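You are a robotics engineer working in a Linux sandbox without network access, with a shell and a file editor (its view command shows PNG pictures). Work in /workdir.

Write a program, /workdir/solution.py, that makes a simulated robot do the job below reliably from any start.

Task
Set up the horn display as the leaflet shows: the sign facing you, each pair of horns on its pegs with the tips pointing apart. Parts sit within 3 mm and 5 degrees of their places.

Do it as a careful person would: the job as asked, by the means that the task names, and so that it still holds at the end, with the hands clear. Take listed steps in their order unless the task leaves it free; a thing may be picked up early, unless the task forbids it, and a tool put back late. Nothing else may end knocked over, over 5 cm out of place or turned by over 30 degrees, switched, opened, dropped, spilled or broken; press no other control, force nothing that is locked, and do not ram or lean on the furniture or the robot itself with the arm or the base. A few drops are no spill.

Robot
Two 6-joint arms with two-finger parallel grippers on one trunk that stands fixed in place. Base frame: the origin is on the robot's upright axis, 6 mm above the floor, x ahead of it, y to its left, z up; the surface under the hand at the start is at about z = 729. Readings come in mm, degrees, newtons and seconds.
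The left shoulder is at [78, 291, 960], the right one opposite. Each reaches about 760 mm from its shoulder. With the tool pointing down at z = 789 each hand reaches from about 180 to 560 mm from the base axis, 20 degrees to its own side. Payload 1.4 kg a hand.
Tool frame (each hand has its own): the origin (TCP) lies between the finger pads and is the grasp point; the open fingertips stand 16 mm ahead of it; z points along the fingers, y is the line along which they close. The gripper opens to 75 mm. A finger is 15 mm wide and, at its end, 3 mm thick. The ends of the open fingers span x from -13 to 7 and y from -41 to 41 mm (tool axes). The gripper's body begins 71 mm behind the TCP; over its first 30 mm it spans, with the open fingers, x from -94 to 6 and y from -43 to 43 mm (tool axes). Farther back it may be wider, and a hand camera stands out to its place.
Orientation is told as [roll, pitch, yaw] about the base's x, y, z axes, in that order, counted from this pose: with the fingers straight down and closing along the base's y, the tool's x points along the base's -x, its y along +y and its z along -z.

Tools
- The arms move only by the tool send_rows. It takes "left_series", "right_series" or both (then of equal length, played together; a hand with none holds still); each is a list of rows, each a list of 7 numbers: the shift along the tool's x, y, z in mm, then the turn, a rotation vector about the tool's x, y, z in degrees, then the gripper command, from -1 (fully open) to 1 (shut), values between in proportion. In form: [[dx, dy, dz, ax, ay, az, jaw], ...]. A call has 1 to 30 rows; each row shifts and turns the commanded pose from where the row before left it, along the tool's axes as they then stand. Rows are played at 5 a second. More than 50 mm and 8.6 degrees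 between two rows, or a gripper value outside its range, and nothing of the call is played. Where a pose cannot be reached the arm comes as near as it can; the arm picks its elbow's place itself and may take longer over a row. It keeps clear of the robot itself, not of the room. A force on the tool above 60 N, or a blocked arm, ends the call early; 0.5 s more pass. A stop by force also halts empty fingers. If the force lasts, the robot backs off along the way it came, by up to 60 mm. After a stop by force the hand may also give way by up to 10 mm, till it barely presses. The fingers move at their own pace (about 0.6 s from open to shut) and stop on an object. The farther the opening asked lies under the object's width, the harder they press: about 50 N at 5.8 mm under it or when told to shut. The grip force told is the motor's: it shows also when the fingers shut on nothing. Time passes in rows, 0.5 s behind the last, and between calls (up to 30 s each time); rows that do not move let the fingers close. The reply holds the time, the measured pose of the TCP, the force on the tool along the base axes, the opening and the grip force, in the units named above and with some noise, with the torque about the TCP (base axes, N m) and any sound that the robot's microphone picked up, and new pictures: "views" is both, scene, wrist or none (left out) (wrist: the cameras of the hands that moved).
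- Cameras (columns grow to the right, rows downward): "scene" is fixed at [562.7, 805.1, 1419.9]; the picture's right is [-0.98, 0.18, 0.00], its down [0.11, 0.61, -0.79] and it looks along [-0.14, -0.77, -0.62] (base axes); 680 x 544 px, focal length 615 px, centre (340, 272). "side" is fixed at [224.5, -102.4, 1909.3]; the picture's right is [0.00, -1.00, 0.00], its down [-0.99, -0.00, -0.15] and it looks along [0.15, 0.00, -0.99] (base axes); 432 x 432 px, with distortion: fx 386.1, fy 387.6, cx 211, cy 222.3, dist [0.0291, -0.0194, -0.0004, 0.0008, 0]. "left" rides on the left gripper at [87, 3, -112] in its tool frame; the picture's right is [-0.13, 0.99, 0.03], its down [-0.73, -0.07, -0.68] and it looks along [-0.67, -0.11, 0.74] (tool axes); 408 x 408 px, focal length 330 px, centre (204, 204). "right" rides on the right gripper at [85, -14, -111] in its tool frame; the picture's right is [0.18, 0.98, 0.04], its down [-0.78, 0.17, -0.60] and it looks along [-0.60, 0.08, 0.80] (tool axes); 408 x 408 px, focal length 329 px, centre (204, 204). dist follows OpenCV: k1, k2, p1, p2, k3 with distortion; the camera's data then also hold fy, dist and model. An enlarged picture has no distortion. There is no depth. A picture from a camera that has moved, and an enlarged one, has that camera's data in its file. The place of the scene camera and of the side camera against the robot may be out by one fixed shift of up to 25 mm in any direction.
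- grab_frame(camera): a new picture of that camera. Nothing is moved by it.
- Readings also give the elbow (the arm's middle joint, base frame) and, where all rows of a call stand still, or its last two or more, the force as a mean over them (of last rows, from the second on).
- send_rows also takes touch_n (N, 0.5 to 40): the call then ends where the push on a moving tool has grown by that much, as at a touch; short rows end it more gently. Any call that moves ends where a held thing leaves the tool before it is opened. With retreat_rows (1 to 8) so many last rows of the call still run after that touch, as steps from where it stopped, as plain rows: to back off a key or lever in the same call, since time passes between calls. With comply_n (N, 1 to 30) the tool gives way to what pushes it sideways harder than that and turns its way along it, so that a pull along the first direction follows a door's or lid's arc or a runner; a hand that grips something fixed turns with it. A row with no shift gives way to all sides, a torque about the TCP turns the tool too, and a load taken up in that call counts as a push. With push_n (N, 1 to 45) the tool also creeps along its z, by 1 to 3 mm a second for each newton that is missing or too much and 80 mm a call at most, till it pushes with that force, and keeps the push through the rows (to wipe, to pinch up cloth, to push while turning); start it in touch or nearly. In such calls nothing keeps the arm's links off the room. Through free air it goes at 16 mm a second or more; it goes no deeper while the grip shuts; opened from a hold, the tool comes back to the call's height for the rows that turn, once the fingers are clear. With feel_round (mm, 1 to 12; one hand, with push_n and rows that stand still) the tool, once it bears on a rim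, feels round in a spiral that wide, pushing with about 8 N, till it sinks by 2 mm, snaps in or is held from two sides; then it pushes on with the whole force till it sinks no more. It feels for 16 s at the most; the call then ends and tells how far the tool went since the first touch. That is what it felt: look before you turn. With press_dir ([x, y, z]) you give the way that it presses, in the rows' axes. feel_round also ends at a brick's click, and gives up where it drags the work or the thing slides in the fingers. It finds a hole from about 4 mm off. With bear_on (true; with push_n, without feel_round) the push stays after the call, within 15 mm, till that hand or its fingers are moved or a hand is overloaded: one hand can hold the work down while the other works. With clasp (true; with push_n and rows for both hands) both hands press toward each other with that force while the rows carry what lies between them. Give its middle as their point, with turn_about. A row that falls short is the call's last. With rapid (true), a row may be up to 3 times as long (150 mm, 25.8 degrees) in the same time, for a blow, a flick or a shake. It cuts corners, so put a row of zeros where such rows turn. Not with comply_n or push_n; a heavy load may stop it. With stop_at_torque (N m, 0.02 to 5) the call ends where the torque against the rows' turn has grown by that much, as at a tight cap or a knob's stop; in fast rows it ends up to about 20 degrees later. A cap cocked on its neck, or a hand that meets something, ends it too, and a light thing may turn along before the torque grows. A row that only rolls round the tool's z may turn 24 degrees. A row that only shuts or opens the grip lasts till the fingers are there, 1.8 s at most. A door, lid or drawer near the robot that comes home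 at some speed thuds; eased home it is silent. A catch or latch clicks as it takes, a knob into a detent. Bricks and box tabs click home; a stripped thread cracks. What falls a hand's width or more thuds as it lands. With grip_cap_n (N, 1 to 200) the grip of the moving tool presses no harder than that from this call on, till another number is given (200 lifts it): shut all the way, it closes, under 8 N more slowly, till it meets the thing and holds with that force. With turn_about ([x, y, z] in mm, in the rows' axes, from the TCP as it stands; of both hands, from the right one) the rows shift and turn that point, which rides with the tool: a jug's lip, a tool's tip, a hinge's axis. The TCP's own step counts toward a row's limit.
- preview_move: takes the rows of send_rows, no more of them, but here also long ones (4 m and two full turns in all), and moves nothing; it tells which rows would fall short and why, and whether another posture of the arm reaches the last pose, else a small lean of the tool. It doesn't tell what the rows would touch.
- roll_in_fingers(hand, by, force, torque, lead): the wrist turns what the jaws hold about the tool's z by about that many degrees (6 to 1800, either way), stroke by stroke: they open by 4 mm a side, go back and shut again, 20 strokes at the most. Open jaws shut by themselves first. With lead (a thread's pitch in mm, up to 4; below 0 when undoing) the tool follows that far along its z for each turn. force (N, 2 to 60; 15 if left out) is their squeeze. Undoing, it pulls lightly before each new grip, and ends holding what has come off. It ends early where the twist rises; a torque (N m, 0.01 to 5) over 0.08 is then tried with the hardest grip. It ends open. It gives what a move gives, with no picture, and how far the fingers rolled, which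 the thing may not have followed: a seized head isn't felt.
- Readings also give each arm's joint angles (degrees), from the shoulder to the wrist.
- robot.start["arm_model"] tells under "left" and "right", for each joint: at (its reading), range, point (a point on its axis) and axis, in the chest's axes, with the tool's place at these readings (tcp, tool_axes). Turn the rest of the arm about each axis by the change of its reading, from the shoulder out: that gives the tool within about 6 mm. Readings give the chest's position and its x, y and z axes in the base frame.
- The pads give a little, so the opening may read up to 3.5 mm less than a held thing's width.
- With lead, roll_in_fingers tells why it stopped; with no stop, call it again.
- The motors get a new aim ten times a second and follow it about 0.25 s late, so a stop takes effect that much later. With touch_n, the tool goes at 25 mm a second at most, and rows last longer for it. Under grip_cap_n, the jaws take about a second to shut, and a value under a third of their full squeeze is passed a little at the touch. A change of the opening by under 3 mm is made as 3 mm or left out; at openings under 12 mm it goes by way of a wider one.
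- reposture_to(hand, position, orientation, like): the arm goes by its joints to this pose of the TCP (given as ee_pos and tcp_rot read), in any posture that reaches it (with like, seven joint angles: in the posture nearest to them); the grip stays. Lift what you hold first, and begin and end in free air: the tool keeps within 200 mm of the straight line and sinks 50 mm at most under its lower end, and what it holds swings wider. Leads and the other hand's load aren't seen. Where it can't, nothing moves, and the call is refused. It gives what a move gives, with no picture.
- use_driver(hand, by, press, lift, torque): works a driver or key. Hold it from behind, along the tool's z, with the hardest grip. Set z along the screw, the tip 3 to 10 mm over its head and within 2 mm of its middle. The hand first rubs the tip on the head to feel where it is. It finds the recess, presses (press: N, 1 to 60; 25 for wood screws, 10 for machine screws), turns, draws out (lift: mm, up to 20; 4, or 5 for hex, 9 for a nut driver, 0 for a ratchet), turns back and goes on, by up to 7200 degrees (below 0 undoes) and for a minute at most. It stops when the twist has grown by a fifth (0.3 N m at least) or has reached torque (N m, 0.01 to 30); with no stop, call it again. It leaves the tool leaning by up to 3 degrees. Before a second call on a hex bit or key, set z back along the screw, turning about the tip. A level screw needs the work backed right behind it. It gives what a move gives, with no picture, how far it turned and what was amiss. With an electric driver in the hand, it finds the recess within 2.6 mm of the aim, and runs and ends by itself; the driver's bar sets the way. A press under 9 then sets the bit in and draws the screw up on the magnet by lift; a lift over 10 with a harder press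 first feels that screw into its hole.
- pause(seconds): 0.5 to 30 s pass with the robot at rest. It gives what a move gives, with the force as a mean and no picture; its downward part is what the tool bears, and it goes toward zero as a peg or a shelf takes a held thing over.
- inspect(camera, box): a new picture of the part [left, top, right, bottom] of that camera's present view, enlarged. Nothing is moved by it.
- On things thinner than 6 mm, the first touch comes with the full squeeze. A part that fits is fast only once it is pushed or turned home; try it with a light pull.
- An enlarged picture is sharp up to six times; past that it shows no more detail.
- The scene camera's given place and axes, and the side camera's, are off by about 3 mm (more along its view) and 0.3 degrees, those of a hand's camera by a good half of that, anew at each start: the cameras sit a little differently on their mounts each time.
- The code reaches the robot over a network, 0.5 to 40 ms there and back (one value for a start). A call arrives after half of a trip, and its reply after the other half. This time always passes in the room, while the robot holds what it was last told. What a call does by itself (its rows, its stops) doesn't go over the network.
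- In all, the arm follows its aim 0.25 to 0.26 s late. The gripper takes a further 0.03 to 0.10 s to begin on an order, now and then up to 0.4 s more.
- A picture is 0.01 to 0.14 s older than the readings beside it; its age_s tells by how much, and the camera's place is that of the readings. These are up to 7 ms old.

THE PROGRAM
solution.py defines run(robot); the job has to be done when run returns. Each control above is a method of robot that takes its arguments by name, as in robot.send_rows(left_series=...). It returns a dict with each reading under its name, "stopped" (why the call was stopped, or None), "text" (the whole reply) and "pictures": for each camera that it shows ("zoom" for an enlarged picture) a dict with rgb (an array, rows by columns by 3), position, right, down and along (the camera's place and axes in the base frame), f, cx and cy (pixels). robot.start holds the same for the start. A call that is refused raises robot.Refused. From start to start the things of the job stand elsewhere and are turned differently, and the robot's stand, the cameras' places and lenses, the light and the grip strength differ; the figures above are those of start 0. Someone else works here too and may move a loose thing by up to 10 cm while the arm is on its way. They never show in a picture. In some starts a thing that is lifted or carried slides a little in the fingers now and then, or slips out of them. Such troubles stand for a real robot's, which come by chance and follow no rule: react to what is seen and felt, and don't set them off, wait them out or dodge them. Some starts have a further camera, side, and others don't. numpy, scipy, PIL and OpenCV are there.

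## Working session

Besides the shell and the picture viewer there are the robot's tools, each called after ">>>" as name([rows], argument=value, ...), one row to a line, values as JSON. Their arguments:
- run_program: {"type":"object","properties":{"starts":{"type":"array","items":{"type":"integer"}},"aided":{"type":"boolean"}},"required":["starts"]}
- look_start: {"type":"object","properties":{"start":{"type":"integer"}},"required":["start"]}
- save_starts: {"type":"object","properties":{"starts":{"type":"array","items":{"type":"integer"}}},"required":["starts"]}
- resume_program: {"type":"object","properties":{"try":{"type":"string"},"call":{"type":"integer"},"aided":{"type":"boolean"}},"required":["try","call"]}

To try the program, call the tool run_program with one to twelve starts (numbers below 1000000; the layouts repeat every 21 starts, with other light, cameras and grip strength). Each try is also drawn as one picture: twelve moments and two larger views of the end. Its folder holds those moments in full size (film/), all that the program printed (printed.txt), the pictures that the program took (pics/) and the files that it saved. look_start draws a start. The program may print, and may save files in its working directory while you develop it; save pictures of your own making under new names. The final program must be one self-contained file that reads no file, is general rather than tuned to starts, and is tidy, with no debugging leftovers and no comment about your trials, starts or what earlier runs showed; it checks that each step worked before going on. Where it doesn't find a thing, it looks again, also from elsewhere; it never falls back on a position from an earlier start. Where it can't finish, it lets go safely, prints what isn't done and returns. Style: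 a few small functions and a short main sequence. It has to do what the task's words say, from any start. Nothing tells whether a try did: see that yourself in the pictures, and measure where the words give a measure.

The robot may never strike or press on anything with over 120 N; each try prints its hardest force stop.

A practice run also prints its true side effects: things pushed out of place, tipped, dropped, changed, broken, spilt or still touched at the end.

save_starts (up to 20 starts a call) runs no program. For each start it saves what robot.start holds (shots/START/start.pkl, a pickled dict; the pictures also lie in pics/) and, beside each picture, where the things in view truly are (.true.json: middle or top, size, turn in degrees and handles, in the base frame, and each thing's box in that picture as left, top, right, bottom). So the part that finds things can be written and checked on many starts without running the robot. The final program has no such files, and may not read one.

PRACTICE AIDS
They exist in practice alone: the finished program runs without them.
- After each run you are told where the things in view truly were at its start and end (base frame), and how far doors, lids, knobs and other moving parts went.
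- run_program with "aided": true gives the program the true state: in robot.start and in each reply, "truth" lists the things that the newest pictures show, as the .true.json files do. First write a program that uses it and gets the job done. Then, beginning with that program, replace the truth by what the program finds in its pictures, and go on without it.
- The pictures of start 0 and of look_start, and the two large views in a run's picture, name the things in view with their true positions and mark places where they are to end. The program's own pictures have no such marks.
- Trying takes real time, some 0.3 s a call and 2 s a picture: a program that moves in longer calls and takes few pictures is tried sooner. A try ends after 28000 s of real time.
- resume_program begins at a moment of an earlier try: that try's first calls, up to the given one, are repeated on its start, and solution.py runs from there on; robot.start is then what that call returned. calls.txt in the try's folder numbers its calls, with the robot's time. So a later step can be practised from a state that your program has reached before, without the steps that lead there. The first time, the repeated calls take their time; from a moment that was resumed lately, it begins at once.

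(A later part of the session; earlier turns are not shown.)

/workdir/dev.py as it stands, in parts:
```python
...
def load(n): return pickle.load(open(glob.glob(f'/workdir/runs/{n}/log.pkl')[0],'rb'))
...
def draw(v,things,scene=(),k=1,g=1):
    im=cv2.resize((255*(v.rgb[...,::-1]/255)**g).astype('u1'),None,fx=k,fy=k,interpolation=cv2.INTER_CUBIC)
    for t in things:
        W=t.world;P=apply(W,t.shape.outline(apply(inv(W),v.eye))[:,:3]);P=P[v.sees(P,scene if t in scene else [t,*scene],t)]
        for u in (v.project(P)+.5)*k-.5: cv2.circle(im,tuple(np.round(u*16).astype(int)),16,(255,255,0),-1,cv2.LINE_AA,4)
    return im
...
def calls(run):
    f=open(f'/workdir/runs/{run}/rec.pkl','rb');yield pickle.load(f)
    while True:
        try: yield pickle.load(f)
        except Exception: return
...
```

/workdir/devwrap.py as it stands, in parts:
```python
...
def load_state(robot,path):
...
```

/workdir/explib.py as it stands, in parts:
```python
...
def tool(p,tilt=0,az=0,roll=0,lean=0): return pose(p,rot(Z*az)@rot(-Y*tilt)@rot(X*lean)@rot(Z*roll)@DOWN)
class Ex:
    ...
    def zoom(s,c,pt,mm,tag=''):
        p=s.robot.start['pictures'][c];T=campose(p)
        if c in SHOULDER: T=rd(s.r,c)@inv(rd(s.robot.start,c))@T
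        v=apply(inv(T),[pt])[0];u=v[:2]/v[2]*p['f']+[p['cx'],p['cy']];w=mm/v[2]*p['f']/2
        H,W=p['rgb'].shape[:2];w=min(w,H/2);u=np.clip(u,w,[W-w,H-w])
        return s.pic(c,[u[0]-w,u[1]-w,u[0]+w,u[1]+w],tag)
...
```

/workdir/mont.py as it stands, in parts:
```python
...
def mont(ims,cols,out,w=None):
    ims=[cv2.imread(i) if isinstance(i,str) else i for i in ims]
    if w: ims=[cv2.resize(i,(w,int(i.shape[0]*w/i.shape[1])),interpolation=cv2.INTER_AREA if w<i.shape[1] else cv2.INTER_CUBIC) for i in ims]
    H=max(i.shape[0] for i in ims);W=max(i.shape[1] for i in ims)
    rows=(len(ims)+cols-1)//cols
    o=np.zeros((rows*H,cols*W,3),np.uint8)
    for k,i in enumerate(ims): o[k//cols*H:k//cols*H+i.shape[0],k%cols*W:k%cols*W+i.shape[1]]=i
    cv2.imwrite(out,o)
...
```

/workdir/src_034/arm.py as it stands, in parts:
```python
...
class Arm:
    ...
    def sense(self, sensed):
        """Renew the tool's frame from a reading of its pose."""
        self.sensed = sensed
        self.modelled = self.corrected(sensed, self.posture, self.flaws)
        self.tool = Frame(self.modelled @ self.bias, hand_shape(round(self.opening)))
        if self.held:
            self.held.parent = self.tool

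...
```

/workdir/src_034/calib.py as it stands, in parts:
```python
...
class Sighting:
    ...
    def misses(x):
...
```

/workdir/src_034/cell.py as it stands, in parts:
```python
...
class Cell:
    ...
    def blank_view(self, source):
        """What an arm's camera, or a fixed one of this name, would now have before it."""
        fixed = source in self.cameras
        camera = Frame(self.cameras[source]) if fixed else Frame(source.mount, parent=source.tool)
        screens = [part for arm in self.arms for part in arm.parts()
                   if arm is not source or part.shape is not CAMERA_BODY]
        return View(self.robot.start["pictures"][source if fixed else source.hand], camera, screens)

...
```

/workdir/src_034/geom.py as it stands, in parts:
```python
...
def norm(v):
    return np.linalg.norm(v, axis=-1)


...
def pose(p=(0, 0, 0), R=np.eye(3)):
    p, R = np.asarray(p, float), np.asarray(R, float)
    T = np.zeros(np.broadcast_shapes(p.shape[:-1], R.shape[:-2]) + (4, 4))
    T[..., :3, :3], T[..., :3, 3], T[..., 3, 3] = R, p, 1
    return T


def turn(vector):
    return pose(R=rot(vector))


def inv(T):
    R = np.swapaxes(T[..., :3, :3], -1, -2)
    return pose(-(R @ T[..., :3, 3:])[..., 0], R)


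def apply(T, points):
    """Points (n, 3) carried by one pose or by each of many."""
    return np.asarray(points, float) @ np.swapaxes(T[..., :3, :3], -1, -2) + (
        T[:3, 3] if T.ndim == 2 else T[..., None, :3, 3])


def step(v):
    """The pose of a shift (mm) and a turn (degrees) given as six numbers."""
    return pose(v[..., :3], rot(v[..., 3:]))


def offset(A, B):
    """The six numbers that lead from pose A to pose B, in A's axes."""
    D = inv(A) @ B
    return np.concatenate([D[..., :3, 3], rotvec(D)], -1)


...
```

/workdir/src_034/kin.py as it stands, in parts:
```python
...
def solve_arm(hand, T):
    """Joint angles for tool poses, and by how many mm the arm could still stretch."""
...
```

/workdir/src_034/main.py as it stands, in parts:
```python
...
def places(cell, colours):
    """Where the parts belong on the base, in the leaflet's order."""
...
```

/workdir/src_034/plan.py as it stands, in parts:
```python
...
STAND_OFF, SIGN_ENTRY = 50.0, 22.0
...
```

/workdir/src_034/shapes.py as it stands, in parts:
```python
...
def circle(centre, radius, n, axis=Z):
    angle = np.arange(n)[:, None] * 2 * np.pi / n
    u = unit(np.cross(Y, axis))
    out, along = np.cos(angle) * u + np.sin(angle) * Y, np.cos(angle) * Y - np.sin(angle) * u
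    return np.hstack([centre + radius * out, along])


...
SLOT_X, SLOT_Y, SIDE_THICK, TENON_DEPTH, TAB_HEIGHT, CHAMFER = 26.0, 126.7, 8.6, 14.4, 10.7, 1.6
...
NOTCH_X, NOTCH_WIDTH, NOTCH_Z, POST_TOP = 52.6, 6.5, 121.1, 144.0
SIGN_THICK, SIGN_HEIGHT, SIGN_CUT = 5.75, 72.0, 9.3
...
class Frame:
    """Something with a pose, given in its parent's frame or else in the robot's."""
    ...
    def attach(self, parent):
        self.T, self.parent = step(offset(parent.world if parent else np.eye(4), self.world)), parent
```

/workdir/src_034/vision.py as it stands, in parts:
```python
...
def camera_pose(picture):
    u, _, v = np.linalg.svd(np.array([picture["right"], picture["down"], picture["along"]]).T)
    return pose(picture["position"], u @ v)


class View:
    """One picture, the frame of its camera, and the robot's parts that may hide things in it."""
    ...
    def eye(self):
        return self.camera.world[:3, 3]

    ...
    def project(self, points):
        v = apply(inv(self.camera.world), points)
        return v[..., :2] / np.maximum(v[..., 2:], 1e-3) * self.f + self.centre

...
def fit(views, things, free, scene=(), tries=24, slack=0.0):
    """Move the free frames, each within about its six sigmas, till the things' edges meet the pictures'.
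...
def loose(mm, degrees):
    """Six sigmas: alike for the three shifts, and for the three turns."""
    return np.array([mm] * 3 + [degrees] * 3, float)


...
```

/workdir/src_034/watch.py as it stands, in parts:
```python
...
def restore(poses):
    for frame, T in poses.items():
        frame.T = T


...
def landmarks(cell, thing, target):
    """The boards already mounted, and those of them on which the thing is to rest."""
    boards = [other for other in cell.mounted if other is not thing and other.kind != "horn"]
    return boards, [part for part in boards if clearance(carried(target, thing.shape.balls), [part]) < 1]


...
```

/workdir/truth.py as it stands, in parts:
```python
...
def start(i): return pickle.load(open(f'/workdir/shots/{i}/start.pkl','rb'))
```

```bash
cd /workdir && cmp solution.py tmp/solution_034.py && echo "solution.py = verified final"; sed -n '1,112p' src/arm.py; sed -n '1,75p' src/cell.py
```

```text
solution.py = verified final


# ---------------------------------------------------------------- one arm
# How far an arm may differ from its readings: joint zeros, sag, the tool's seat, the shoulder's seat.
FLAW_SIZES = np.array([[0.7, 0.7, 0.7, 3, 3, 3], [0, 0.04, 0.08, 0.25, 0.3, 0],
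                       [1.5, 1.5, 1.5, 0.25, 0.25, 0.25], [2, 2, 2, 0.3, 0.3, 0.3]])
SOFTNESS = np.array([1, 1, 1, 9, 9, 9])
HOME = np.array([0.0, 5, 13, -18, 0, 0])
HOME_LEVERS = (frames("left", HOME + np.eye(6))[-1] - frames("left", HOME)[-1])[:, :3, 3]


def shifting(q, shift):
    """The joint turns that shift the tool a little without turning it; a stretched arm manages only a part."""
    a, cos, sin = np.moveaxis(np.radians(q), -1, 0), np.cos, np.sin
    pitch, bend = a[1] + a[2] + a[3], a[2] + np.arctan2(LINKS[3, 0], LINKS[3, 2])
    lean, length, lever = a[1] + 0.49 * bend, 516 * cos(bend / 2), 258 * sin(bend / 2)
    swing = (shift[1] * cos(a[0]) - shift[0] * sin(a[0])) / np.maximum(20 + length * sin(lean) - 74 * sin(pitch), 10)
    roll = -swing * cos(pitch) / np.maximum(cos(a[4]), 0.02)
    tip = roll * sin(a[4])
    out = shift[0] * cos(a[0]) + shift[1] * sin(a[0]) + 74 * tip * cos(pitch)
    up = shift[2] - 74 * tip * sin(pitch)
    nod = (out * cos(lean) - up * sin(lean)) / np.maximum(length, 60)
    fold = -(out * sin(lean) + up * cos(lean)) / np.maximum(lever, 2)
    turns = [swing, nod - 0.49 * fold, fold, tip - nod - 0.51 * fold, swing * sin(pitch), roll]
    turns = np.degrees(np.stack(turns, -1))
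    return turns / np.maximum(abs(turns).max(-1, keepdims=True) / 8, 1)


def joint_errors(q, flaws):
    """By how much the joints differ from their readings, which are right for the tool's place at home."""
    a = np.radians(q)
    pitch = a[..., 1:4].sum(-1)
    wrist = -np.sin(pitch) * (1 + 0.7 * np.cos(a[..., 4]))
    elbow = wrist + 5.5 * np.cos(a[..., 1] + a[..., 2] - 0.25)
    shoulder, sideways = elbow + 9 * np.sin(a[..., 1]), -0.75 * np.sin(a[..., 4]) * np.cos(pitch)
    loads = [0 * pitch, shoulder, elbow, wrist, sideways, 0 * pitch]
    return flaws[0] + flaws[1] * np.stack(loads, -1) + shifting(q, -flaws[0] @ HOME_LEVERS)


def shoulder_error(hand, flaws):
    return pose(SHOULDER[hand]) @ step(flaws[3]) @ pose(-SHOULDER[hand])


def true_frames(hand, q, flaws):
    seat = shoulder_error(hand, flaws)
    *links, tool = (seat @ T for T in frames(hand, q + joint_errors(q, flaws)))
    return links + [tool @ step(flaws[2])]


class Trouble(Exception):
    """A step did not work out."""


class Arm:
    """An arm with its readings, its measured flaws, its camera and what it holds."""

    def __init__(self, robot, hand):
        self.robot, self.hand, self.held, self.jaw = robot, hand, None, FULL_OPEN
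        self.flaws, self.bias, self.held_width, self.doubts = np.zeros((4, 6)), np.eye(4), 0.0, 0
        self.read(robot.start)
        self.aim = self.sensed
        self.mount = self.told_mount = inv(self.sensed) @ camera_pose(robot.start["pictures"][hand])
        self.hand_balls = hand_balls(self.mount[:3, 3])
        self.rest = np.array([20.0 if hand == "left" else -20.0, -18, 8, -5, 0, 0])

    def read(self, reply):
        turned = Rotation.from_euler("xyz", reply[self.hand + "_tcp_rot"], degrees=True).as_matrix()
        self.posture, self.opening = joints_of(self.hand, reply), reply[self.hand + "_grip_width"]
        self.sense(pose(reply[self.hand + "_ee_pos"], turned @ DOWN))

    def sense(self, sensed):
        """Renew the tool's frame from a reading of its pose."""
        self.sensed = sensed
        self.modelled = self.corrected(sensed, self.posture, self.flaws)
        self.tool = Frame(self.modelled @ self.bias, hand_shape(round(self.opening)))
        if self.held:
            self.held.parent = self.tool

    def locate(self, T):
        """Take it that the tool truly has this pose, and errs alike nearby."""
        self.bias = step(offset(self.modelled, T))
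        self.sense(self.sensed)

    def corrected(self, sensed, q, flaws):
        return sensed @ inv(frames(self.hand, q)[-1]) @ true_frames(self.hand, q, flaws)[-1]

    def reach(self, T):
        """The joint readings at which the tool truly has these poses, and the room to the limits."""
        true, room = solve_arm(self.hand, inv(shoulder_error(self.hand, self.flaws)) @ T
                               @ inv(step(self.flaws[2]) @ self.bias))
        q = true - self.flaws[0]
        for _ in range(5):
            q = true - joint_errors(q, self.flaws)
        return q, np.minimum(room, np.minimum(q - LOW, HIGH - q).min(-1))

    def tool_at(self, q):
        return true_frames(self.hand, q, self.flaws)[-1] @ self.bias

    def hand_parts(self, T=None, opening=FULL_OPEN):
        """The hand and its camera, where they are now or at another pose."""
        tool = self.tool if T is None else Frame(T, hand_shape(round(min(opening, FULL_OPEN))))
        return [tool, Frame(self.mount, CAMERA_BODY, tool)]

    def parts(self, q=None, opening=FULL_OPEN):
        """The arm's bodies, where they are now or in another posture."""
        links = true_frames(self.hand, self.posture if q is None else q, self.flaws)
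        limbs = [Frame(links[j], shape) for j, shape in LIMBS.items()]
        return self.hand_parts(None if q is None else links[-1], opening) + limbs

    def rest_toward(self, point):
        """Let the arm rest, from now on, with its camera on a point."""
        x, y, _ = point - SHOULDER[self.hand]


# ---------------------------------------------------------------- the workplace
class Cell:
    """The robot and all that is known about its surroundings."""

    def __init__(self, robot):
        self.robot, self.random = robot, np.random.default_rng(1)
        self.arms = [Arm(robot, hand) for hand in SHOULDER]
        self.cameras = {name: camera_pose(picture) for name, picture in robot.start["pictures"].items()
                        if name not in SHOULDER}
        stand = Shape([box((-300, 171), (-445, 445), (770, 870)), box((-300, 122), (-400, 400), (0, 912)),
                       box((-160, 45), (-70, 70), (0, 2000))])
        self.fixtures = [Frame(np.eye(4), stand)]
        self.unknown = [Frame(np.eye(4), Shape([box((0, 1200), (-1200, 1200), (0, 925)),
                                                box((640, 1200), (-1200, 1200), (0, 1010))]))]
        self.things, self.mounted, self.base, self.mat, self.scale = [], [], None, None, 1.0
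        self.bare_spots, self.mishaps, self.last_grips, self.nudges = np.zeros((0, 3)), [], {}, 0

    def other(self, arm):
        return self.arms[arm is self.arms[0]]

    def nearer_arm(self, point):
        return min(self.arms, key=lambda arm: norm(point - SHOULDER[arm.hand]))

    def shape(self, kind):
        return kit_shape(kind, round(self.scale, 4))

    def grounded(self, points):
        """The points let down onto the bench, the mat, the base or a mounted shelf."""
        spots = points.reshape(-1, 3) * [1, 1, 0] + (self.mat.world[2, 3] - MAT_THICK * self.scale) * Z
        for top in [self.mat] + [thing for thing in self.mounted if thing.kind in ("base", "shelf")]:
            spots[top.shape.distance(apply(inv(top.world), spots) * [1, 1, 0] - Z) < 0, 2] = top.world[2, 3]
        return spots.reshape(points.shape)

    def others(self, thing):
        return [other for other in self.things if other is not thing]

    def loose(self, kind):
        return [thing for thing in self.things if thing.kind == kind and thing not in self.mounted]

    def obstacles(self, thing=None):
        return self.others(thing) + self.fixtures + self.unknown

    def blank_view(self, source):
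        """What an arm's camera, or a fixed one of this name, would now have before it."""
        fixed = source in self.cameras
        camera = Frame(self.cameras[source]) if fixed else Frame(source.mount, parent=source.tool)
        screens = [part for arm in self.arms for part in arm.parts()
                   if arm is not source or part.shape is not CAMERA_BODY]
        return View(self.robot.start["pictures"][source if fixed else source.hand], camera, screens)

    def view(self, source, points=None):
        """A new picture, enlarged round the points if there are any."""
        fixed, window = source in self.cameras, self.blank_view(source).window(points)
        picture = self.robot.inspect(camera=source if fixed else source.hand, box=window)["pictures"]["zoom"]
        if not fixed:
            source.sense(camera_pose(picture) @ inv(source.told_mount))
        blank = self.blank_view(source)
        return View(picture, blank.camera, blank.screens)


def overhang(points):
    """A cost for points, in the base's frame, that are near the bench's front edge or beyond it."""
    return np.clip((-165 - points[..., 0]) / 30, 0, 2.5)


class Router:
    """Finds a way between two postures that keeps the arm and its load clear of everything."""

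    LEVERS = np.array([9, 9, 7, 5, 4, 4])

    def __init__(self, cell, arm, goal):
        self.cell, self.arm, self.random = cell, arm, cell.random
        self.ends, self.daring = np.array([arm.posture, goal]), 0.0
```

```bash
cd /workdir && cat looks.py | head -30; sed -n '1,40p' dev.py; cat src/kin.py; sed -n '1,58p' src/vision.py
```

```text
# looks(run): the close looks (examine calls) of a try, rebuilt from its record
from cases import *
import re,dev,pickle as _pk
exec('def load_state'+open('/workdir/devwrap.py').read().split('def load_state')[1].split('def ft')[0])
dev.log=dev.show=lambda *a:0
def looks(run,only=None):
    L={int(l[1:l.index(']')]):l.strip() for l in open(f'/workdir/runs/{run}/log.txt') if 'look_for' in l or 'examined' in l}
    S=sorted(int(re.findall(r'state(\d+)',f)[0]) for f in glob.glob(f'/workdir/runs/{run}/state*.pkl'))
    it=calls(run);last=next(it);pics=[];tr=last.get('truth')
    class Rb: start=last
    n=0
    for name,k,r in it:
        if isinstance(r,str): continue
        n+=1
        if 'time_s' in r and 'left_ee_pos' in r: last=r
        tr=r.get('truth') or tr
        if name=='inspect': pics=pics[-2:]+[(k['camera'],r['pictures']['zoom'],last)]
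        if n in L and (not only or n in only) and S:
            s=max([s for s in S if s<=n] or S[:1]);cell,d=load_state(Rb,f'/workdir/runs/{run}/state{s}.pkl');views=[]
            for cam,p,rd_ in pics:
                if cam not in SHOULDER: continue
                for a in cell.arms: a.read(rd_)
                a=cell.arms[cam=='right'];p=dict(p,rgb=cv2.imdecode(p['rgb'],1));a.sense(camera_pose(p)@inv(a.told_mount));b=cell.blank_view(a);views.append(View(p,b.camera,b.screens))
            if len(views)<2: continue
            D=np.array([unit(v.rays(v.size/2)) for v in views]);A=np.eye(3)-D[:,:,None]*D[:,None];point=np.linalg.solve(A.sum(0),np.einsum('ijk,ik->j',A,[v.eye for v in views]))
            yield n,L[n],cell,views,cell.grounded(point),tr
import os
os.environ['OPENBLAS_NUM_THREADS']='1'
import pickle,json,glob,time,sys
for _f in 'head geom kin shapes vision hand arm cell calib survey plan watch act main'.split():
    if os.path.exists(f'/workdir/src/{_f}.py'): exec(compile(open(f'/workdir/src/{_f}.py').read(),f'/workdir/src/{_f}.py','exec'))
exec(open('/workdir/explib.py').read())
from mont import mont
from truth import truth,start
cv2.setNumThreads(1)
def load(n): return pickle.load(open(glob.glob(f'/workdir/runs/{n}/log.pkl')[0],'rb'))
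def bgr(p): return np.ascontiguousarray(p['rgb'][...,::-1])
def draw(v,things,scene=(),k=1,g=1):
    im=cv2.resize((255*(v.rgb[...,::-1]/255)**g).astype('u1'),None,fx=k,fy=k,interpolation=cv2.INTER_CUBIC)
    for t in things:
        W=t.world;P=apply(W,t.shape.outline(apply(inv(W),v.eye))[:,:3]);P=P[v.sees(P,scene if t in scene else [t,*scene],t)]
        for u in (v.project(P)+.5)*k-.5: cv2.circle(im,tuple(np.round(u*16).astype(int)),16,(255,255,0),-1,cv2.LINE_AA,4)
    return im
class End(BaseException): pass
def calls(run):
    f=open(f'/workdir/runs/{run}/rec.pkl','rb');yield pickle.load(f)
    while True:
        try: yield pickle.load(f)
        except Exception: return
class Replay:
    replay=True
    class Refused(Exception): pass
    def __init__(s,run,upto=1e9): s.it=calls(run);s.start=s.last=next(s.it);s.n=0;s.upto=upto;s.truth=s.start.get('truth')
    def __getattr__(s,name):
        if name[0]=='_': raise AttributeError(name)
        def call(**k):
            c=next(s.it,None)
            if c is None or s.n>=s.upto: raise End()
            if c[0]!=name: print('DIVERGED',s.n,name,c[0]);raise End()
            r=c[2]
            if isinstance(r,str): raise s.Refused(r)
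            s.n+=1
            for p in r['pictures'].values(): p['rgb']=cv2.imdecode(p['rgb'],1)
            if 'time_s' in r: s.last=r
            if r.get('truth'): s.truth=r['truth']
            return r


# ---------------------------------------------------------------- kinematics
SHOULDER = {"left": np.array([60.0, 300.0, 960.0]), "right": np.array([60.0, -300.0, 960.0])}
LINKS = np.array([[0, 0, 0], [20, 0, 0], [0, 0, 264], [245, 0, 60], [0, 0, -74], [0, 0, 0.0]])
FLANGE = pose([-44, 0, -166.3], DOWN)
AXES = (2, 1, 1, 1, 0, 2)
LOW = np.array([-148, -88, -70, -178, -88, -118.0])
HIGH = np.array([148, 118, 85, -2, 88, 118.0])


def joints_of(hand, reading):
    """Joint readings as turns about AXES, zero with the forearm level and the tool down."""
    q, sign = reading[hand + "_joint angles"], 1 if hand == "left" else -1
    return np.array([-sign * q[0], q[1], q[3] - 90, q[4] - 90, sign * (q[5] - 90), sign * q[6]])


def frames(hand, q):
    """The frames of the six links and of the tool, for one or many postures."""
    q = np.radians(q)
    T, out = pose(SHOULDER[hand]), []
    for j, axis in enumerate(AXES):
        a, b = (axis + 1) % 3, (axis + 2) % 3
        J = np.broadcast_to(pose(LINKS[j]), q.shape[:-1] + (4, 4)).copy()
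        J[..., a, a] = J[..., b, b] = np.cos(q[..., j])
        J[..., b, a] = np.sin(q[..., j])
        J[..., a, b] = -J[..., b, a]
        T = T @ J
        out.append(T)
    return out + [T @ FLANGE]


def solve_arm(hand, T):
    """Joint angles for tool poses, and by how many mm the arm could still stretch."""
    F = T @ inv(FLANGE)
    w = F[..., :3, 3] - SHOULDER[hand]
    q1 = np.arctan2(w[..., 1], w[..., 0])
    out = np.stack([np.cos(q1), np.sin(q1), 0 * q1], -1)
    across = np.stack([-np.sin(q1), np.cos(q1), 0 * q1], -1)
    up = F[..., :3, 2]
    side = np.einsum("...i,...ij->...j", across, F[..., :3, :3])
    pitch = np.arctan2((up * out).sum(-1), up[..., 2])
    q5, q6 = -np.arcsin(np.clip(side[..., 2], -1, 1)), np.arctan2(side[..., 0], side[..., 1])
    r = np.hypot(w[..., 0], w[..., 1]) - LINKS[1, 0] - LINKS[4, 2] * np.sin(pitch)
    h = w[..., 2] - LINKS[4, 2] * np.cos(pitch)
    upper, fore, d = norm(LINKS[2]), norm(LINKS[3]), np.hypot(r, h)
    bend = np.arccos(np.clip((d * d - upper ** 2 - fore ** 2) / (2 * upper * fore), -1, 1))
    q2 = np.arctan2(r, h) - np.arctan2(fore * np.sin(bend), upper + fore * np.cos(bend))
    q3 = bend - np.arctan2(LINKS[3, 0], LINKS[3, 2])
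    q = np.degrees(np.stack([q1, q2, q3, pitch - q2 - q3, q5, q6], -1))
    return q, upper + fore - d


# ---------------------------------------------------------------- measuring in pictures
CONTRAST = np.array([[0.33, 0.33, 0.33], [1.0, -1.0, 0.0], [0.5, 0.5, -1.0]], np.float32).T


def slopes(rows):
    """How fast brightness and hue change along rows of pixels."""
    return norm(ndimage.gaussian_filter1d(np.log(rows + 25) @ CONTRAST, 0.9, axis=1, order=1))


def camera_pose(picture):
    u, _, v = np.linalg.svd(np.array([picture["right"], picture["down"], picture["along"]]).T)
    return pose(picture["position"], u @ v)


class View:
    """One picture, the frame of its camera, and the robot's parts that may hide things in it."""

    def __init__(self, picture, camera, screens=()):
        self.rgb, self.camera, self.screens = picture["rgb"], camera, list(screens)
        self.f, self.centre = picture["f"], np.array([picture["cx"], picture["cy"]]) - 0.5
        self.size = np.array(self.rgb.shape[1::-1])

    @property
    def eye(self):
        return self.camera.world[:3, 3]

    def grain(self):
        """The usual contrast between neighbouring pixels."""
        return np.median(slopes(cv2.blur(self.rgb.astype(np.float32), (1, 5))[::5]))

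    def project(self, points):
        v = apply(inv(self.camera.world), points)
        return v[..., :2] / np.maximum(v[..., 2:], 1e-3) * self.f + self.centre

    def rays(self, pixels):
        v = (np.asarray(pixels) - self.centre) / self.f
        return np.concatenate([v, np.ones_like(v[..., :1])], -1) @ self.camera.world[:3, :3].T

    def window(self, points):
        """The box round the points that is worth enlarging: six times at most, all without points."""
        low, high = 0 * self.size, self.size
        if points is not None:
            pixels = np.clip(self.project(points), 0, self.size)
            half = self.size * np.clip((np.ptp(pixels, axis=0) / self.size).max() + 0.06, 1 / 6, 1) / 2
            middle = np.clip((pixels.min(0) + pixels.max(0)) / 2, half, self.size - half)
            low, high = middle - half, middle + half
        return [round(float(edge)) for edge in (*low, *high)]

    def sees(self, points, things, own=None):
        """Which points lie in the picture with nothing before them."""
        pixels, eye = self.project(points), self.eye
        seen = ((pixels > 2) & (pixels < self.size - 3)).all(1)
        for thing in self.screens + list(things):
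            back = inv(thing.world)
            grow = -0.05 if thing is own else 2.0 if thing in self.screens else 0.3
```

```bash
cd /workdir && cat > r205.py <<'E'
# offline views of runs/035_start205 with the state of 036
from looks import *
np.set_printoptions(precision=1,suppress=True,linewidth=170)
D='/workdir/runs/035_start205'
CALLS=[l.split() for l in open(D+'/calls.txt')]
INS=[int(c[0]) for c in CALLS if c[3]=='inspect']
FS=dict(zip(INS,sorted(glob.glob(D+'/pics/*zoom.json'),key=lambda f:int(os.path.basename(f).split('_')[0]))))
def world():
    class Rb: start=next(calls('036_start205'))
    cell,d=load_state(Rb,'/workdir/runs/036_start205/state451.pkl')
    return cell,d
def pic(n):
    p=json.load(open(FS[n]));p['rgb']=cv2.imread(FS[n][:-5]+'.png')[...,::-1].copy();return p
def source(cell,p):
    for k,q in cell.robot.start['pictures'].items():
        if k in cell.cameras and norm(np.array(q['position'])-p['position'])<1: return k
    return cell.arms[p['position'][1]<0]
def group(cell,ns):
    P=[pic(n) for n in ns];S=[source(cell,p) for p in P]
    for p,s in zip(P,S):
        if s in cell.arms:
            T=camera_pose(p)@inv(s.told_mount);s.posture=solve_arm(s.hand,T)[0];s.sense(T)
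    shots={}
    for p,s in zip(P,S):
        b=cell.blank_view(s);shots.setdefault(s,[]).append(View(p,b.camera,b.screens))
    return list(shots.items())
E
cat > tmp/a.py <<'E'
from r205 import *
cell,d=world()
print(cell.arms[0].flaws)
for n in range(536,720):
    if n in FS:
        p=pic(n);s=source(cell,p)
        if s in cell.arms:
            T=camera_pose(p)@inv(s.told_mount);q,room=solve_arm(s.hand,T)
            print(n,s.hand,T[:3,3],q,'%.0f'%room,round(p['f']))
E
python - < tmp/a.py | awk '!s[$3$4$5$6]++' | head -50
```

```text
[[ 0.5  0.2 -0.  -1.4 -1.6 -0.4]
 [-0.   0.   0.1  0.1  0.2  0. ]
 [-0.7  0.5 -0.2 -0.  -0.  -0. ]
 [ 0.  -0.9  0.4  0.2 -0.5  0.1]]
536 right [ 202.5 -196.  1039.6] [ 35.9 -17.7  14.8  -6.3   0.2   0.2] 154 1257
543 left [518.2  59.6 959.8] [-15.3  24.7  10.  -83.9 -53.3 -59.4] 139 1074
560 left [515.9  56.9 969.4] [-15.8  25.    5.4 -76.3 -53.1 -60. ] 125 400
570 left [517.7  59.5 963. ] [-15.8  24.2   8.9 -81.4 -51.7 -59.7] 136 1081
571 left [517.7  59.5 962.8] [-15.8  24.2   9.  -81.5 -51.7 -59.7] 136 400
579 left [518.2  59.4 961.4] [-15.6  24.6   9.  -81.9 -52.4 -59.8] 136 1074
580 left [518.3  59.4 961.4] [-15.6  24.6   8.9 -81.9 -52.5 -59.8] 136 400
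594 left [515.   57.5 971.2] [-15.7  24.7   5.4 -76.  -53.3 -60.5] 126 400
604 left [516.8  58.9 963.4] [-15.9  23.9   9.4 -82.  -51.8 -60. ] 138 1067
613 left [516.8  61.1 961.1] [-15.5  24.2   9.7 -82.3 -52.4 -60.1] 139 1074
630 left [515.4  62.2 966. ] [-14.9  25.    6.6 -77.4 -54.4 -60.2] 129 400
640 left [516.9  63.1 961.6] [-15.3  23.9   9.8 -82.1 -52.2 -59.5] 139 1074
641 left [516.9  63.1 961.5] [-15.3  23.9   9.8 -82.1 -52.2 -59.5] 139 400
647 left [514.2  63.8 958.7] [-15.   23.5  12.2 -85.5 -53.3 -58.6] 146 1074
666 left [515.2  57.9 969.1] [-15.5  25.    5.6 -76.7 -53.7 -58.8] 126 400
676 left [518.4  62.9 960.3] [-15.2  24.4   9.7 -82.7 -52.4 -58.7] 138 1089
677 left [518.4  62.9 960.4] [-15.2  24.4   9.6 -82.6 -52.4 -58.7] 138 400
683 left [516.7  61.6 959.5] [-15.2  24.1  10.9 -84.6 -52.9 -58.4] 142 1089
698 left [524.2  59.9 952.3] [-13.6  32.6  -3.3 -69.1 -59.  -55.1] 101 1089
```

```bash
cd /workdir && cat > tmp/a.py <<'E'
from r205 import *
cell,d=world()
sign=cell.loose('sign')[0];P=[p for p in places(cell,d['colours']) if p.kind=='sign'][0];place=cell.base.T@P.poses[0]
seat=place@pose((0,7,SIGN_CUT*cell.scale));target=pose((place-seat)[2,3]*Z)@seat@turn(-SIGN_ENTRY*Y)
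boards,sup=landmarks(cell,sign,target);L=cell.arms[0];L.opening=5.4
rnd=np.random.default_rng(0);out={};ims=[]
for ns,lean in ((range(564,569),0),(range(570,576),0),(range(579,585),0),(range(683,689),0),(range(698,705),13)):
    sign.T=pose(36*Z+14*X*0)@target@turn(lean*Y);sign.parent=None
    shots=group(cell,ns);ext=[]
    for s,own in shots:
        if s is L: continue
        piv=Frame(pose(sign.middle))
        for v in own: v.camera.attach(piv)
        m=fit(own,boards,{piv:loose(2,.3)},cell.things,40);ext+=own
    T0=sign.T;res=[]
    for k in range(14):
        sign.T=T0@step(rnd.normal(0,[4,4,4,2,3,2]));fit(ext,[sign],{sign:loose(4,2)},cell.things,24,1);m=fit(ext,[sign],{sign:loose(1,1)},cell.things,8);res.append((m[0,0],sign.T))
    res.sort(key=lambda r:-r[0]);sign.T=res[0][1]
    print(ns[0],[round(r[0],2) for r in res[:6]],'miss',misses(cell,sign,target).ravel(),'off',offset(target,sign.T))
    g=inv(sign.T)@L.tool.T;print('   tool in sign',g[:3,3],10*g[:3,2],'y',100*g[:3,1],'sign in tool',offset(np.eye(4),inv(L.tool.T)@sign.T))
    out[ns[0]]=sign.T
    if ns[0]==570: ims+=[draw(v,[sign,*boards],cell.things,g=.7) for s,o in shots for v in o]
pickle.dump(out,open('tmp/true205.pkl','wb'));mont(ims,3,'tmp/m.png',520)
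E
python - < tmp/a.py
```

```text
564 [np.float64(0.79), np.float64(0.78), np.float64(0.78), np.float64(0.78), np.float64(0.78), np.float64(0.78)] miss [ 1.6 -1.8 45.8  2.  -1.8 49. ] off [19.3 -2.  43.3  0.6  1.1 -0.4]
   tool in sign [-0.1 60.2 60.2] [-0.3 -9.1 -4. ] y [99.9 -3.4  0.4] sign in tool [ 30.7   1.9  79.3 -88.2 -85.1  57.2]
570 [np.float64(0.79), np.float64(0.79), np.float64(0.79), np.float64(0.79), np.float64(0.79), np.float64(0.79)] miss [10.3  2.3 40.4  6.8  2.  42.2] off [23.5  1.4 35.   0.7 -0.8  0.6]
   tool in sign [-2.3 59.3 61.8] [-0.2 -9.1 -4.1] y [99.9 -3.2  1.1] sign in tool [ 32.1   3.5  79.4 -88.5 -85.2  56.5]
579 [np.float64(0.86), np.float64(0.86), np.float64(0.86), np.float64(0.85), np.float64(0.85), np.float64(0.85)] miss [ 6.2  4.9 34.4  5.8  4.8 37.2] off [19.4  4.3 30.8  0.6 -1.3 -0.1]
   tool in sign [ 1.8 56.3 64.5] [-0.2 -9.2 -4. ] y [100.   -2.3   0.1] sign in tool [ 36.4  -0.6  77.5 -87.6 -85.5  57.1]
683 [np.float64(0.72), np.float64(0.72), np.float64(0.72), np.float64(0.71), np.float64(0.69), np.float64(0.69)] miss [ 6.5  2.6 35.   4.2  2.3 37.9] off [18.8  2.  31.7  0.8 -0.5  0.2]
   tool in sign [-0.3 61.2 62.4] [-0.1 -9.2 -3.9] y [100.   -1.5   1.2] sign in tool [ 33.6   0.5  80.7 -86.8 -84.8  56.8]
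698 [np.float64(0.62), np.float64(0.62), np.float64(0.62), np.float64(0.62), np.float64(0.62), np.float64(0.61)] miss [-0.4 -1.8 32.7  1.6 -1.7 27.3] off [11.7 -1.8 27.7 -1.3 12.6 -0.1]
   tool in sign [-1.9 60.7 59.5] [-0.2 -9.2 -4. ] y [100.   -2.5  -0. ] sign in tool [ 30.5   3.4  79.3 -87.4 -85.3  57.4]
```

View /workdir/tmp/m.png

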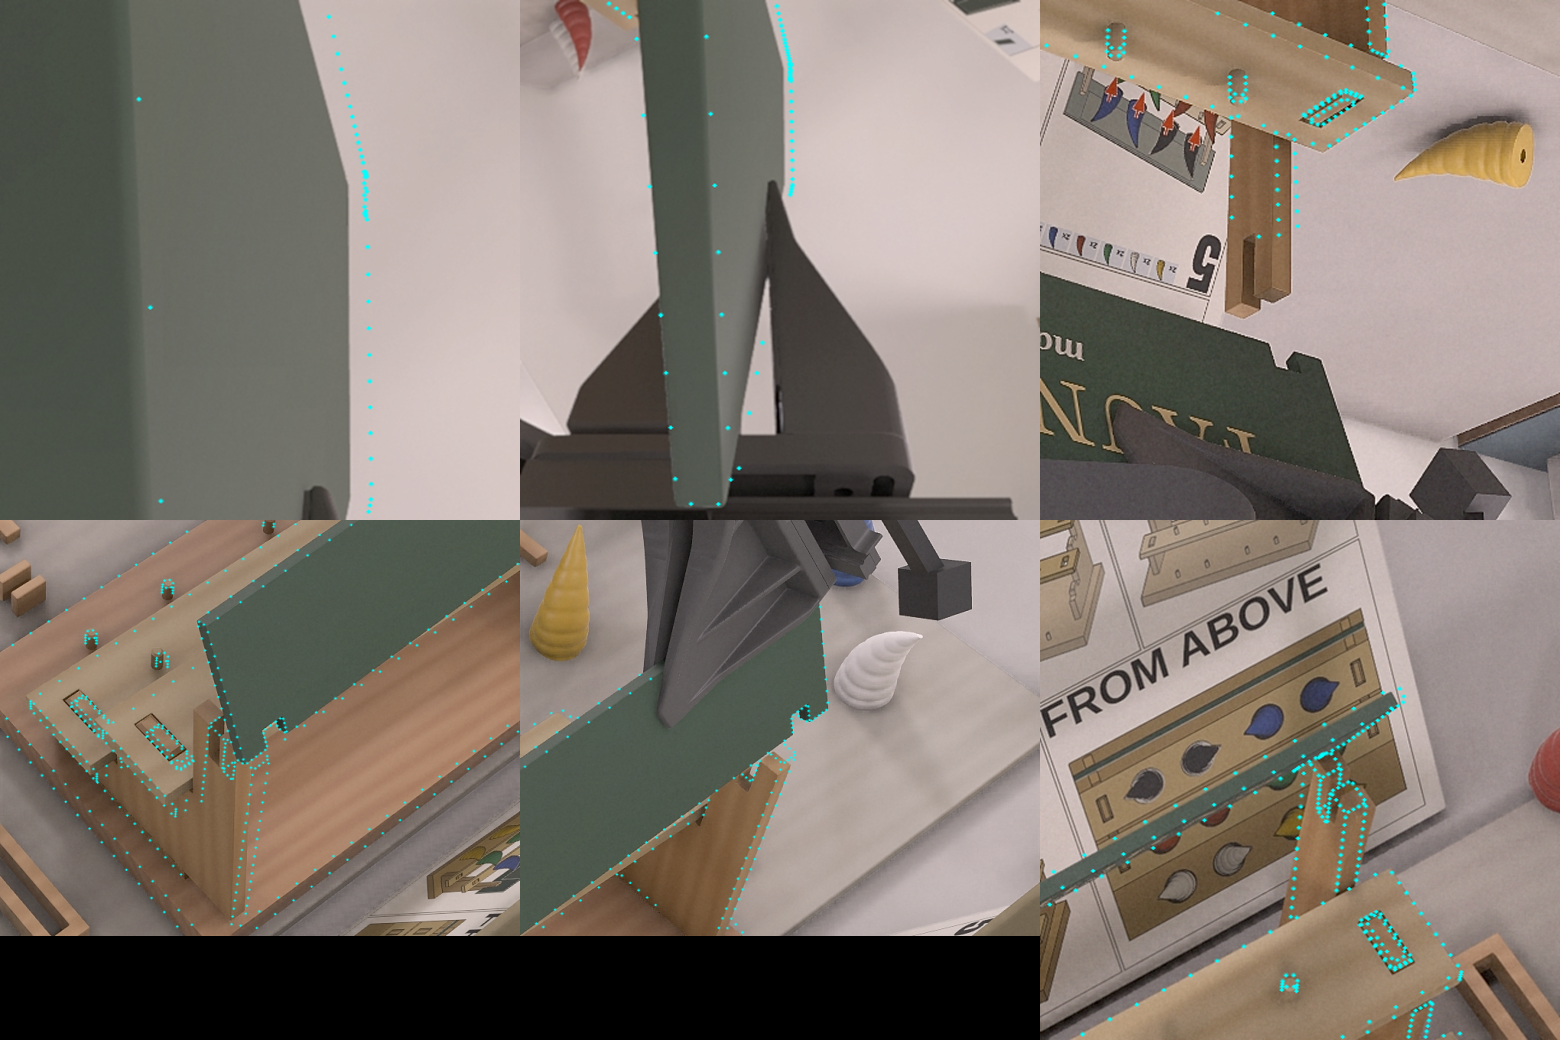

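```bash
cd /workdir && cat > tmp/a.py <<'E'
from r205 import *
cell,d=world();TR=pickle.load(open('tmp/true205.pkl','rb'))
sign=cell.loose('sign')[0];L=cell.arms[0];L.opening=5.4
boards=[b for b in cell.mounted];nom={b:b.T for b in boards};ims=[]
for ns in (range(564,569),range(570,576),range(579,585),range(683,689),range(698,705),range(714,719),range(721,725)):
    sign.T=TR.get(ns[0],pose((0,0,0)));restore(nom)
    shots=group(cell,ns);ext=[];free={}
    for s,own in shots:
        if s is L and ns[0]<710: continue
        piv=Frame(pose(cell.base.middle));free[piv]=loose(.5,.1) if s in cell.cameras else loose(2,.3)
        for v in own: v.camera.attach(piv)
        ext+=own
    res=[];start={p:p.T for p in free}
    for a in np.arange(-4,4.1,.5):
        restore(start)
        for b in boards:
            h=(inv(cell.base.T)@nom[b])[2,3]
            b.T=nom[b]@turn(-a*X) if b.kind=='side' else pose(cell.base.T[:3,1]*np.radians(a)*h)@nom[b]
        for piv,(s,own) in zip(free,[x for x in shots if x[0] is not L or ns[0]>=710]): fit(own,boards,{piv:3*free[piv]},cell.things,24)
        m=fit(ext,boards,free,cell.things,1);res.append((m.prod(1).sum()/m[:,1].sum(),a,m[:,0],{f:f.T for f in [*free,*boards]}))
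    print(ns[0],' '.join('%.2f'%r[0] for r in res));r=max(res,key=lambda r:r[0]);restore(r[3]);print('   best',r[1],(100*r[2]).round(),[p.T[:3,3]-start[p][:3,3] for p in free])
    if ns[0]==570: ims+=[draw(v,boards,cell.things,g=.7) for v in ext]
mont(ims,2,'tmp/m.png',620)
E
python - < tmp/a.py
```

```text
564 0.36 0.32 0.34 0.31 0.29 0.33 0.33 0.33 0.31 0.30 0.28 0.29 0.29 0.28 0.25 0.25 0.25
   best -4.0 [77. 62. 22. 12. 28.] [array([-1.3,  1.3, -2.4]), array([2.5, 1.7, 0.7])]
570 0.45 0.45 0.46 0.48 0.47 0.48 0.43 0.39 0.39 0.35 0.33 0.33 0.32 0.30 0.34 0.34 0.32
   best -1.5 [70. 62. 41. 34. 41.] [array([-2.4, -0.6,  3.4]), array([-0.1,  0.4, -0.1]), array([-0.5,  1.1, -0.1])]
579 0.46 0.48 0.49 0.48 0.44 0.45 0.43 0.41 0.39 0.38 0.34 0.34 0.33 0.33 0.33 0.31 0.32
   best -3.0 [71. 72. 40. 29. 45.] [array([-3.9, -0.7,  1.2]), array([-0.8,  1. , -1.6]), array([ 0.4, -0.3,  0. ])]
683 0.43 0.44 0.42 0.44 0.45 0.47 0.47 0.45 0.45 0.39 0.37 0.37 0.38 0.36 0.34 0.33 0.34
   best -1.5 [71. 72. 40. 32. 39.] [array([-3.9, -3.4,  4.2]), array([-0.6,  1. , -1.6]), array([ 1.5, -0.4, -0.2])]
698 0.33 0.36 0.37 0.38 0.37 0.40 0.36 0.35 0.36 0.31 0.30 0.31 0.30 0.30 0.30 0.30 0.28
   best -1.5 [79. 78. 16. 20. 19.] [array([-0.5,  1. ,  1.7]), array([ 0.9, -0.2,  1.2]), array([-0.3,  0.2,  0.8])]
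714 0.32 0.32 0.33 0.33 0.31 0.32 0.35 0.34 0.32 0.35 0.44 0.51 0.56 0.60 0.62 0.64 0.63
   best 3.5 [63. 58. 66. 75. 64.] [array([-0.2,  0.2, -1. ]), array([ 0.5, -0.5, -1.5]), array([-2. ,  0.9,  0.6])]
721 0.43 0.44 0.43 0.43 0.42 0.41 0.42 0.45 0.46 0.46 0.55 0.56 0.59 0.62 0.64 0.65 0.65
   best 3.5 [81. 48. 72. 67. 60.] [array([-0.3,  0.5, -1.2]), array([ 0.5, -0.3, -1. ]), array([ 0.7,  0. , -0.4]), array([ 0.7,  2.1, -0. ])]
```

View /workdir/tmp/m.png

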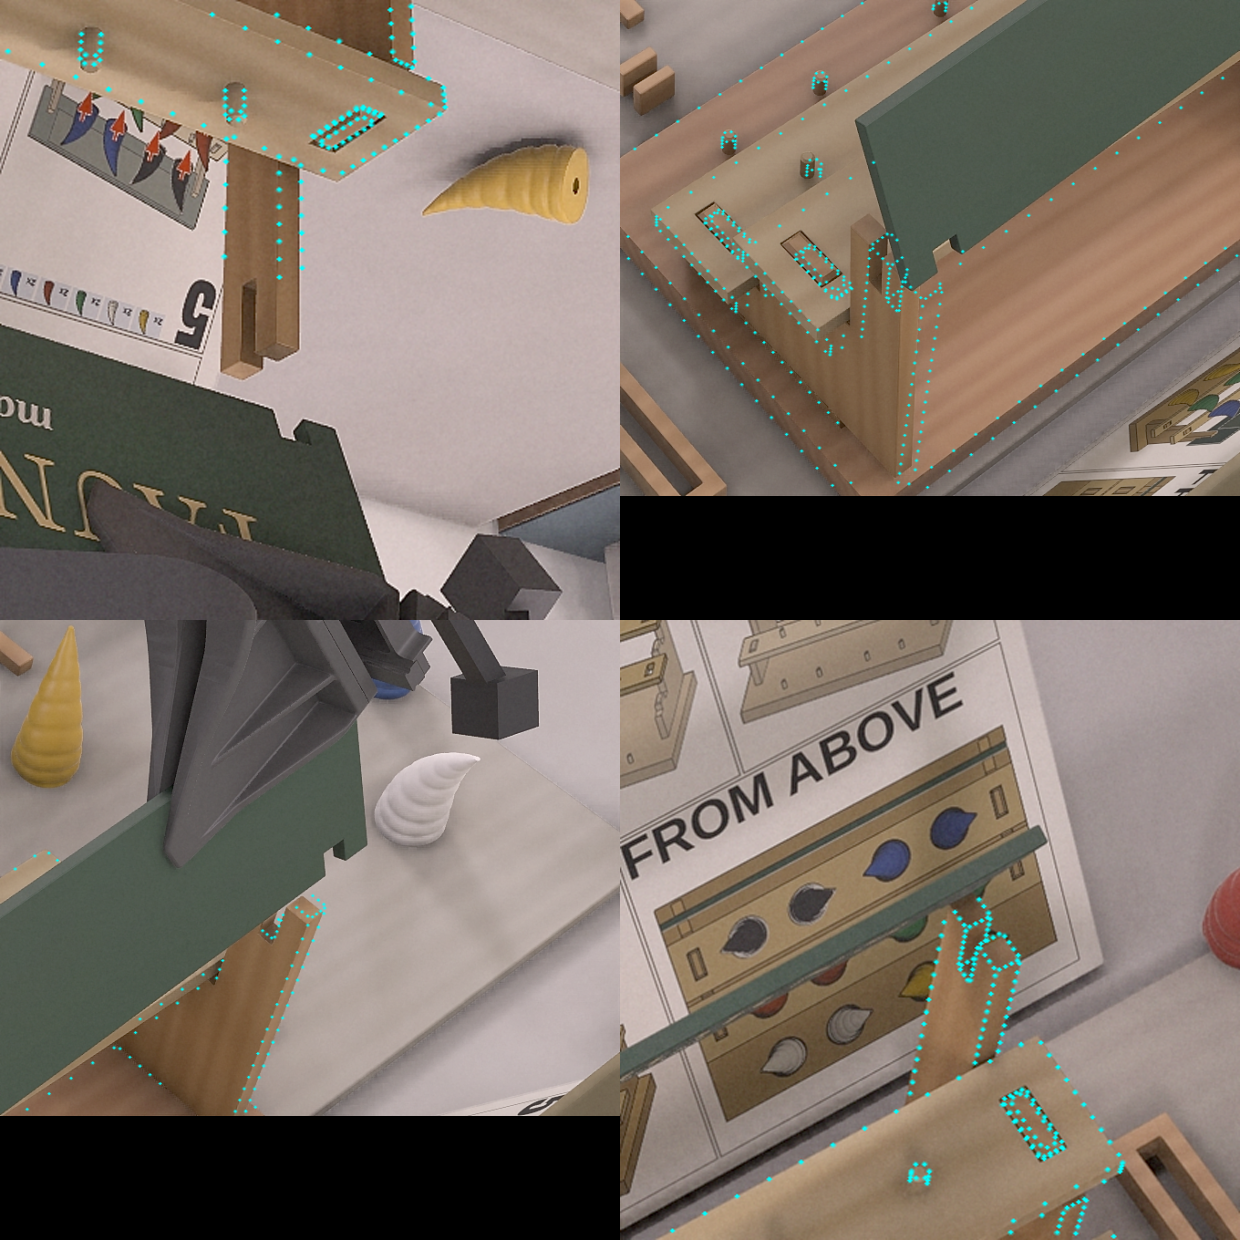

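```bash
cd /workdir && cat > tmp/a.py <<'E'
from r205 import *
cell,d=world()
post=apply(cell.base.T,np.array([SLOT_X+NOTCH_X-15,-SLOT_Y,80])*cell.scale);ims=[]
for n in INS:
    if not 380<n<716: continue
    p=json.load(open(FS[n]))
    if source(cell,p)!='scene': continue
    p=pic(n);v=View(p,Frame(cell.cameras['scene']));u=v.project(post)
    if not (0<u[0]<v.size[0] and 0<u[1]<v.size[1]): continue
    k=2600/v.f;M=np.array([[k,0,130-k*u[0]],[0,k,150-k*u[1]]]);im=cv2.warpAffine(bgr(p),M,(260,280),flags=cv2.INTER_AREA);im=(255*(im/255)**.7).astype('u1')
    for dx in (-8,8):
        w=v.project(apply(cell.base.T,np.array([SLOT_X+NOTCH_X+dx,-SLOT_Y,POST_TOP])*cell.scale));w=k*(w-u)+[130,150];cv2.circle(im,tuple(w.round().astype(int)),2,(255,255,0),-1)
    cv2.putText(im,'%d %s'%(n,CALLS[n-1][1]),(3,16),0,.55,(0,255,255),2);ims.append(im)
print(len(ims));mont(ims[:20]+ims[-4:],6,'tmp/m.png')
E
python - < tmp/a.py
```

```text
30
```

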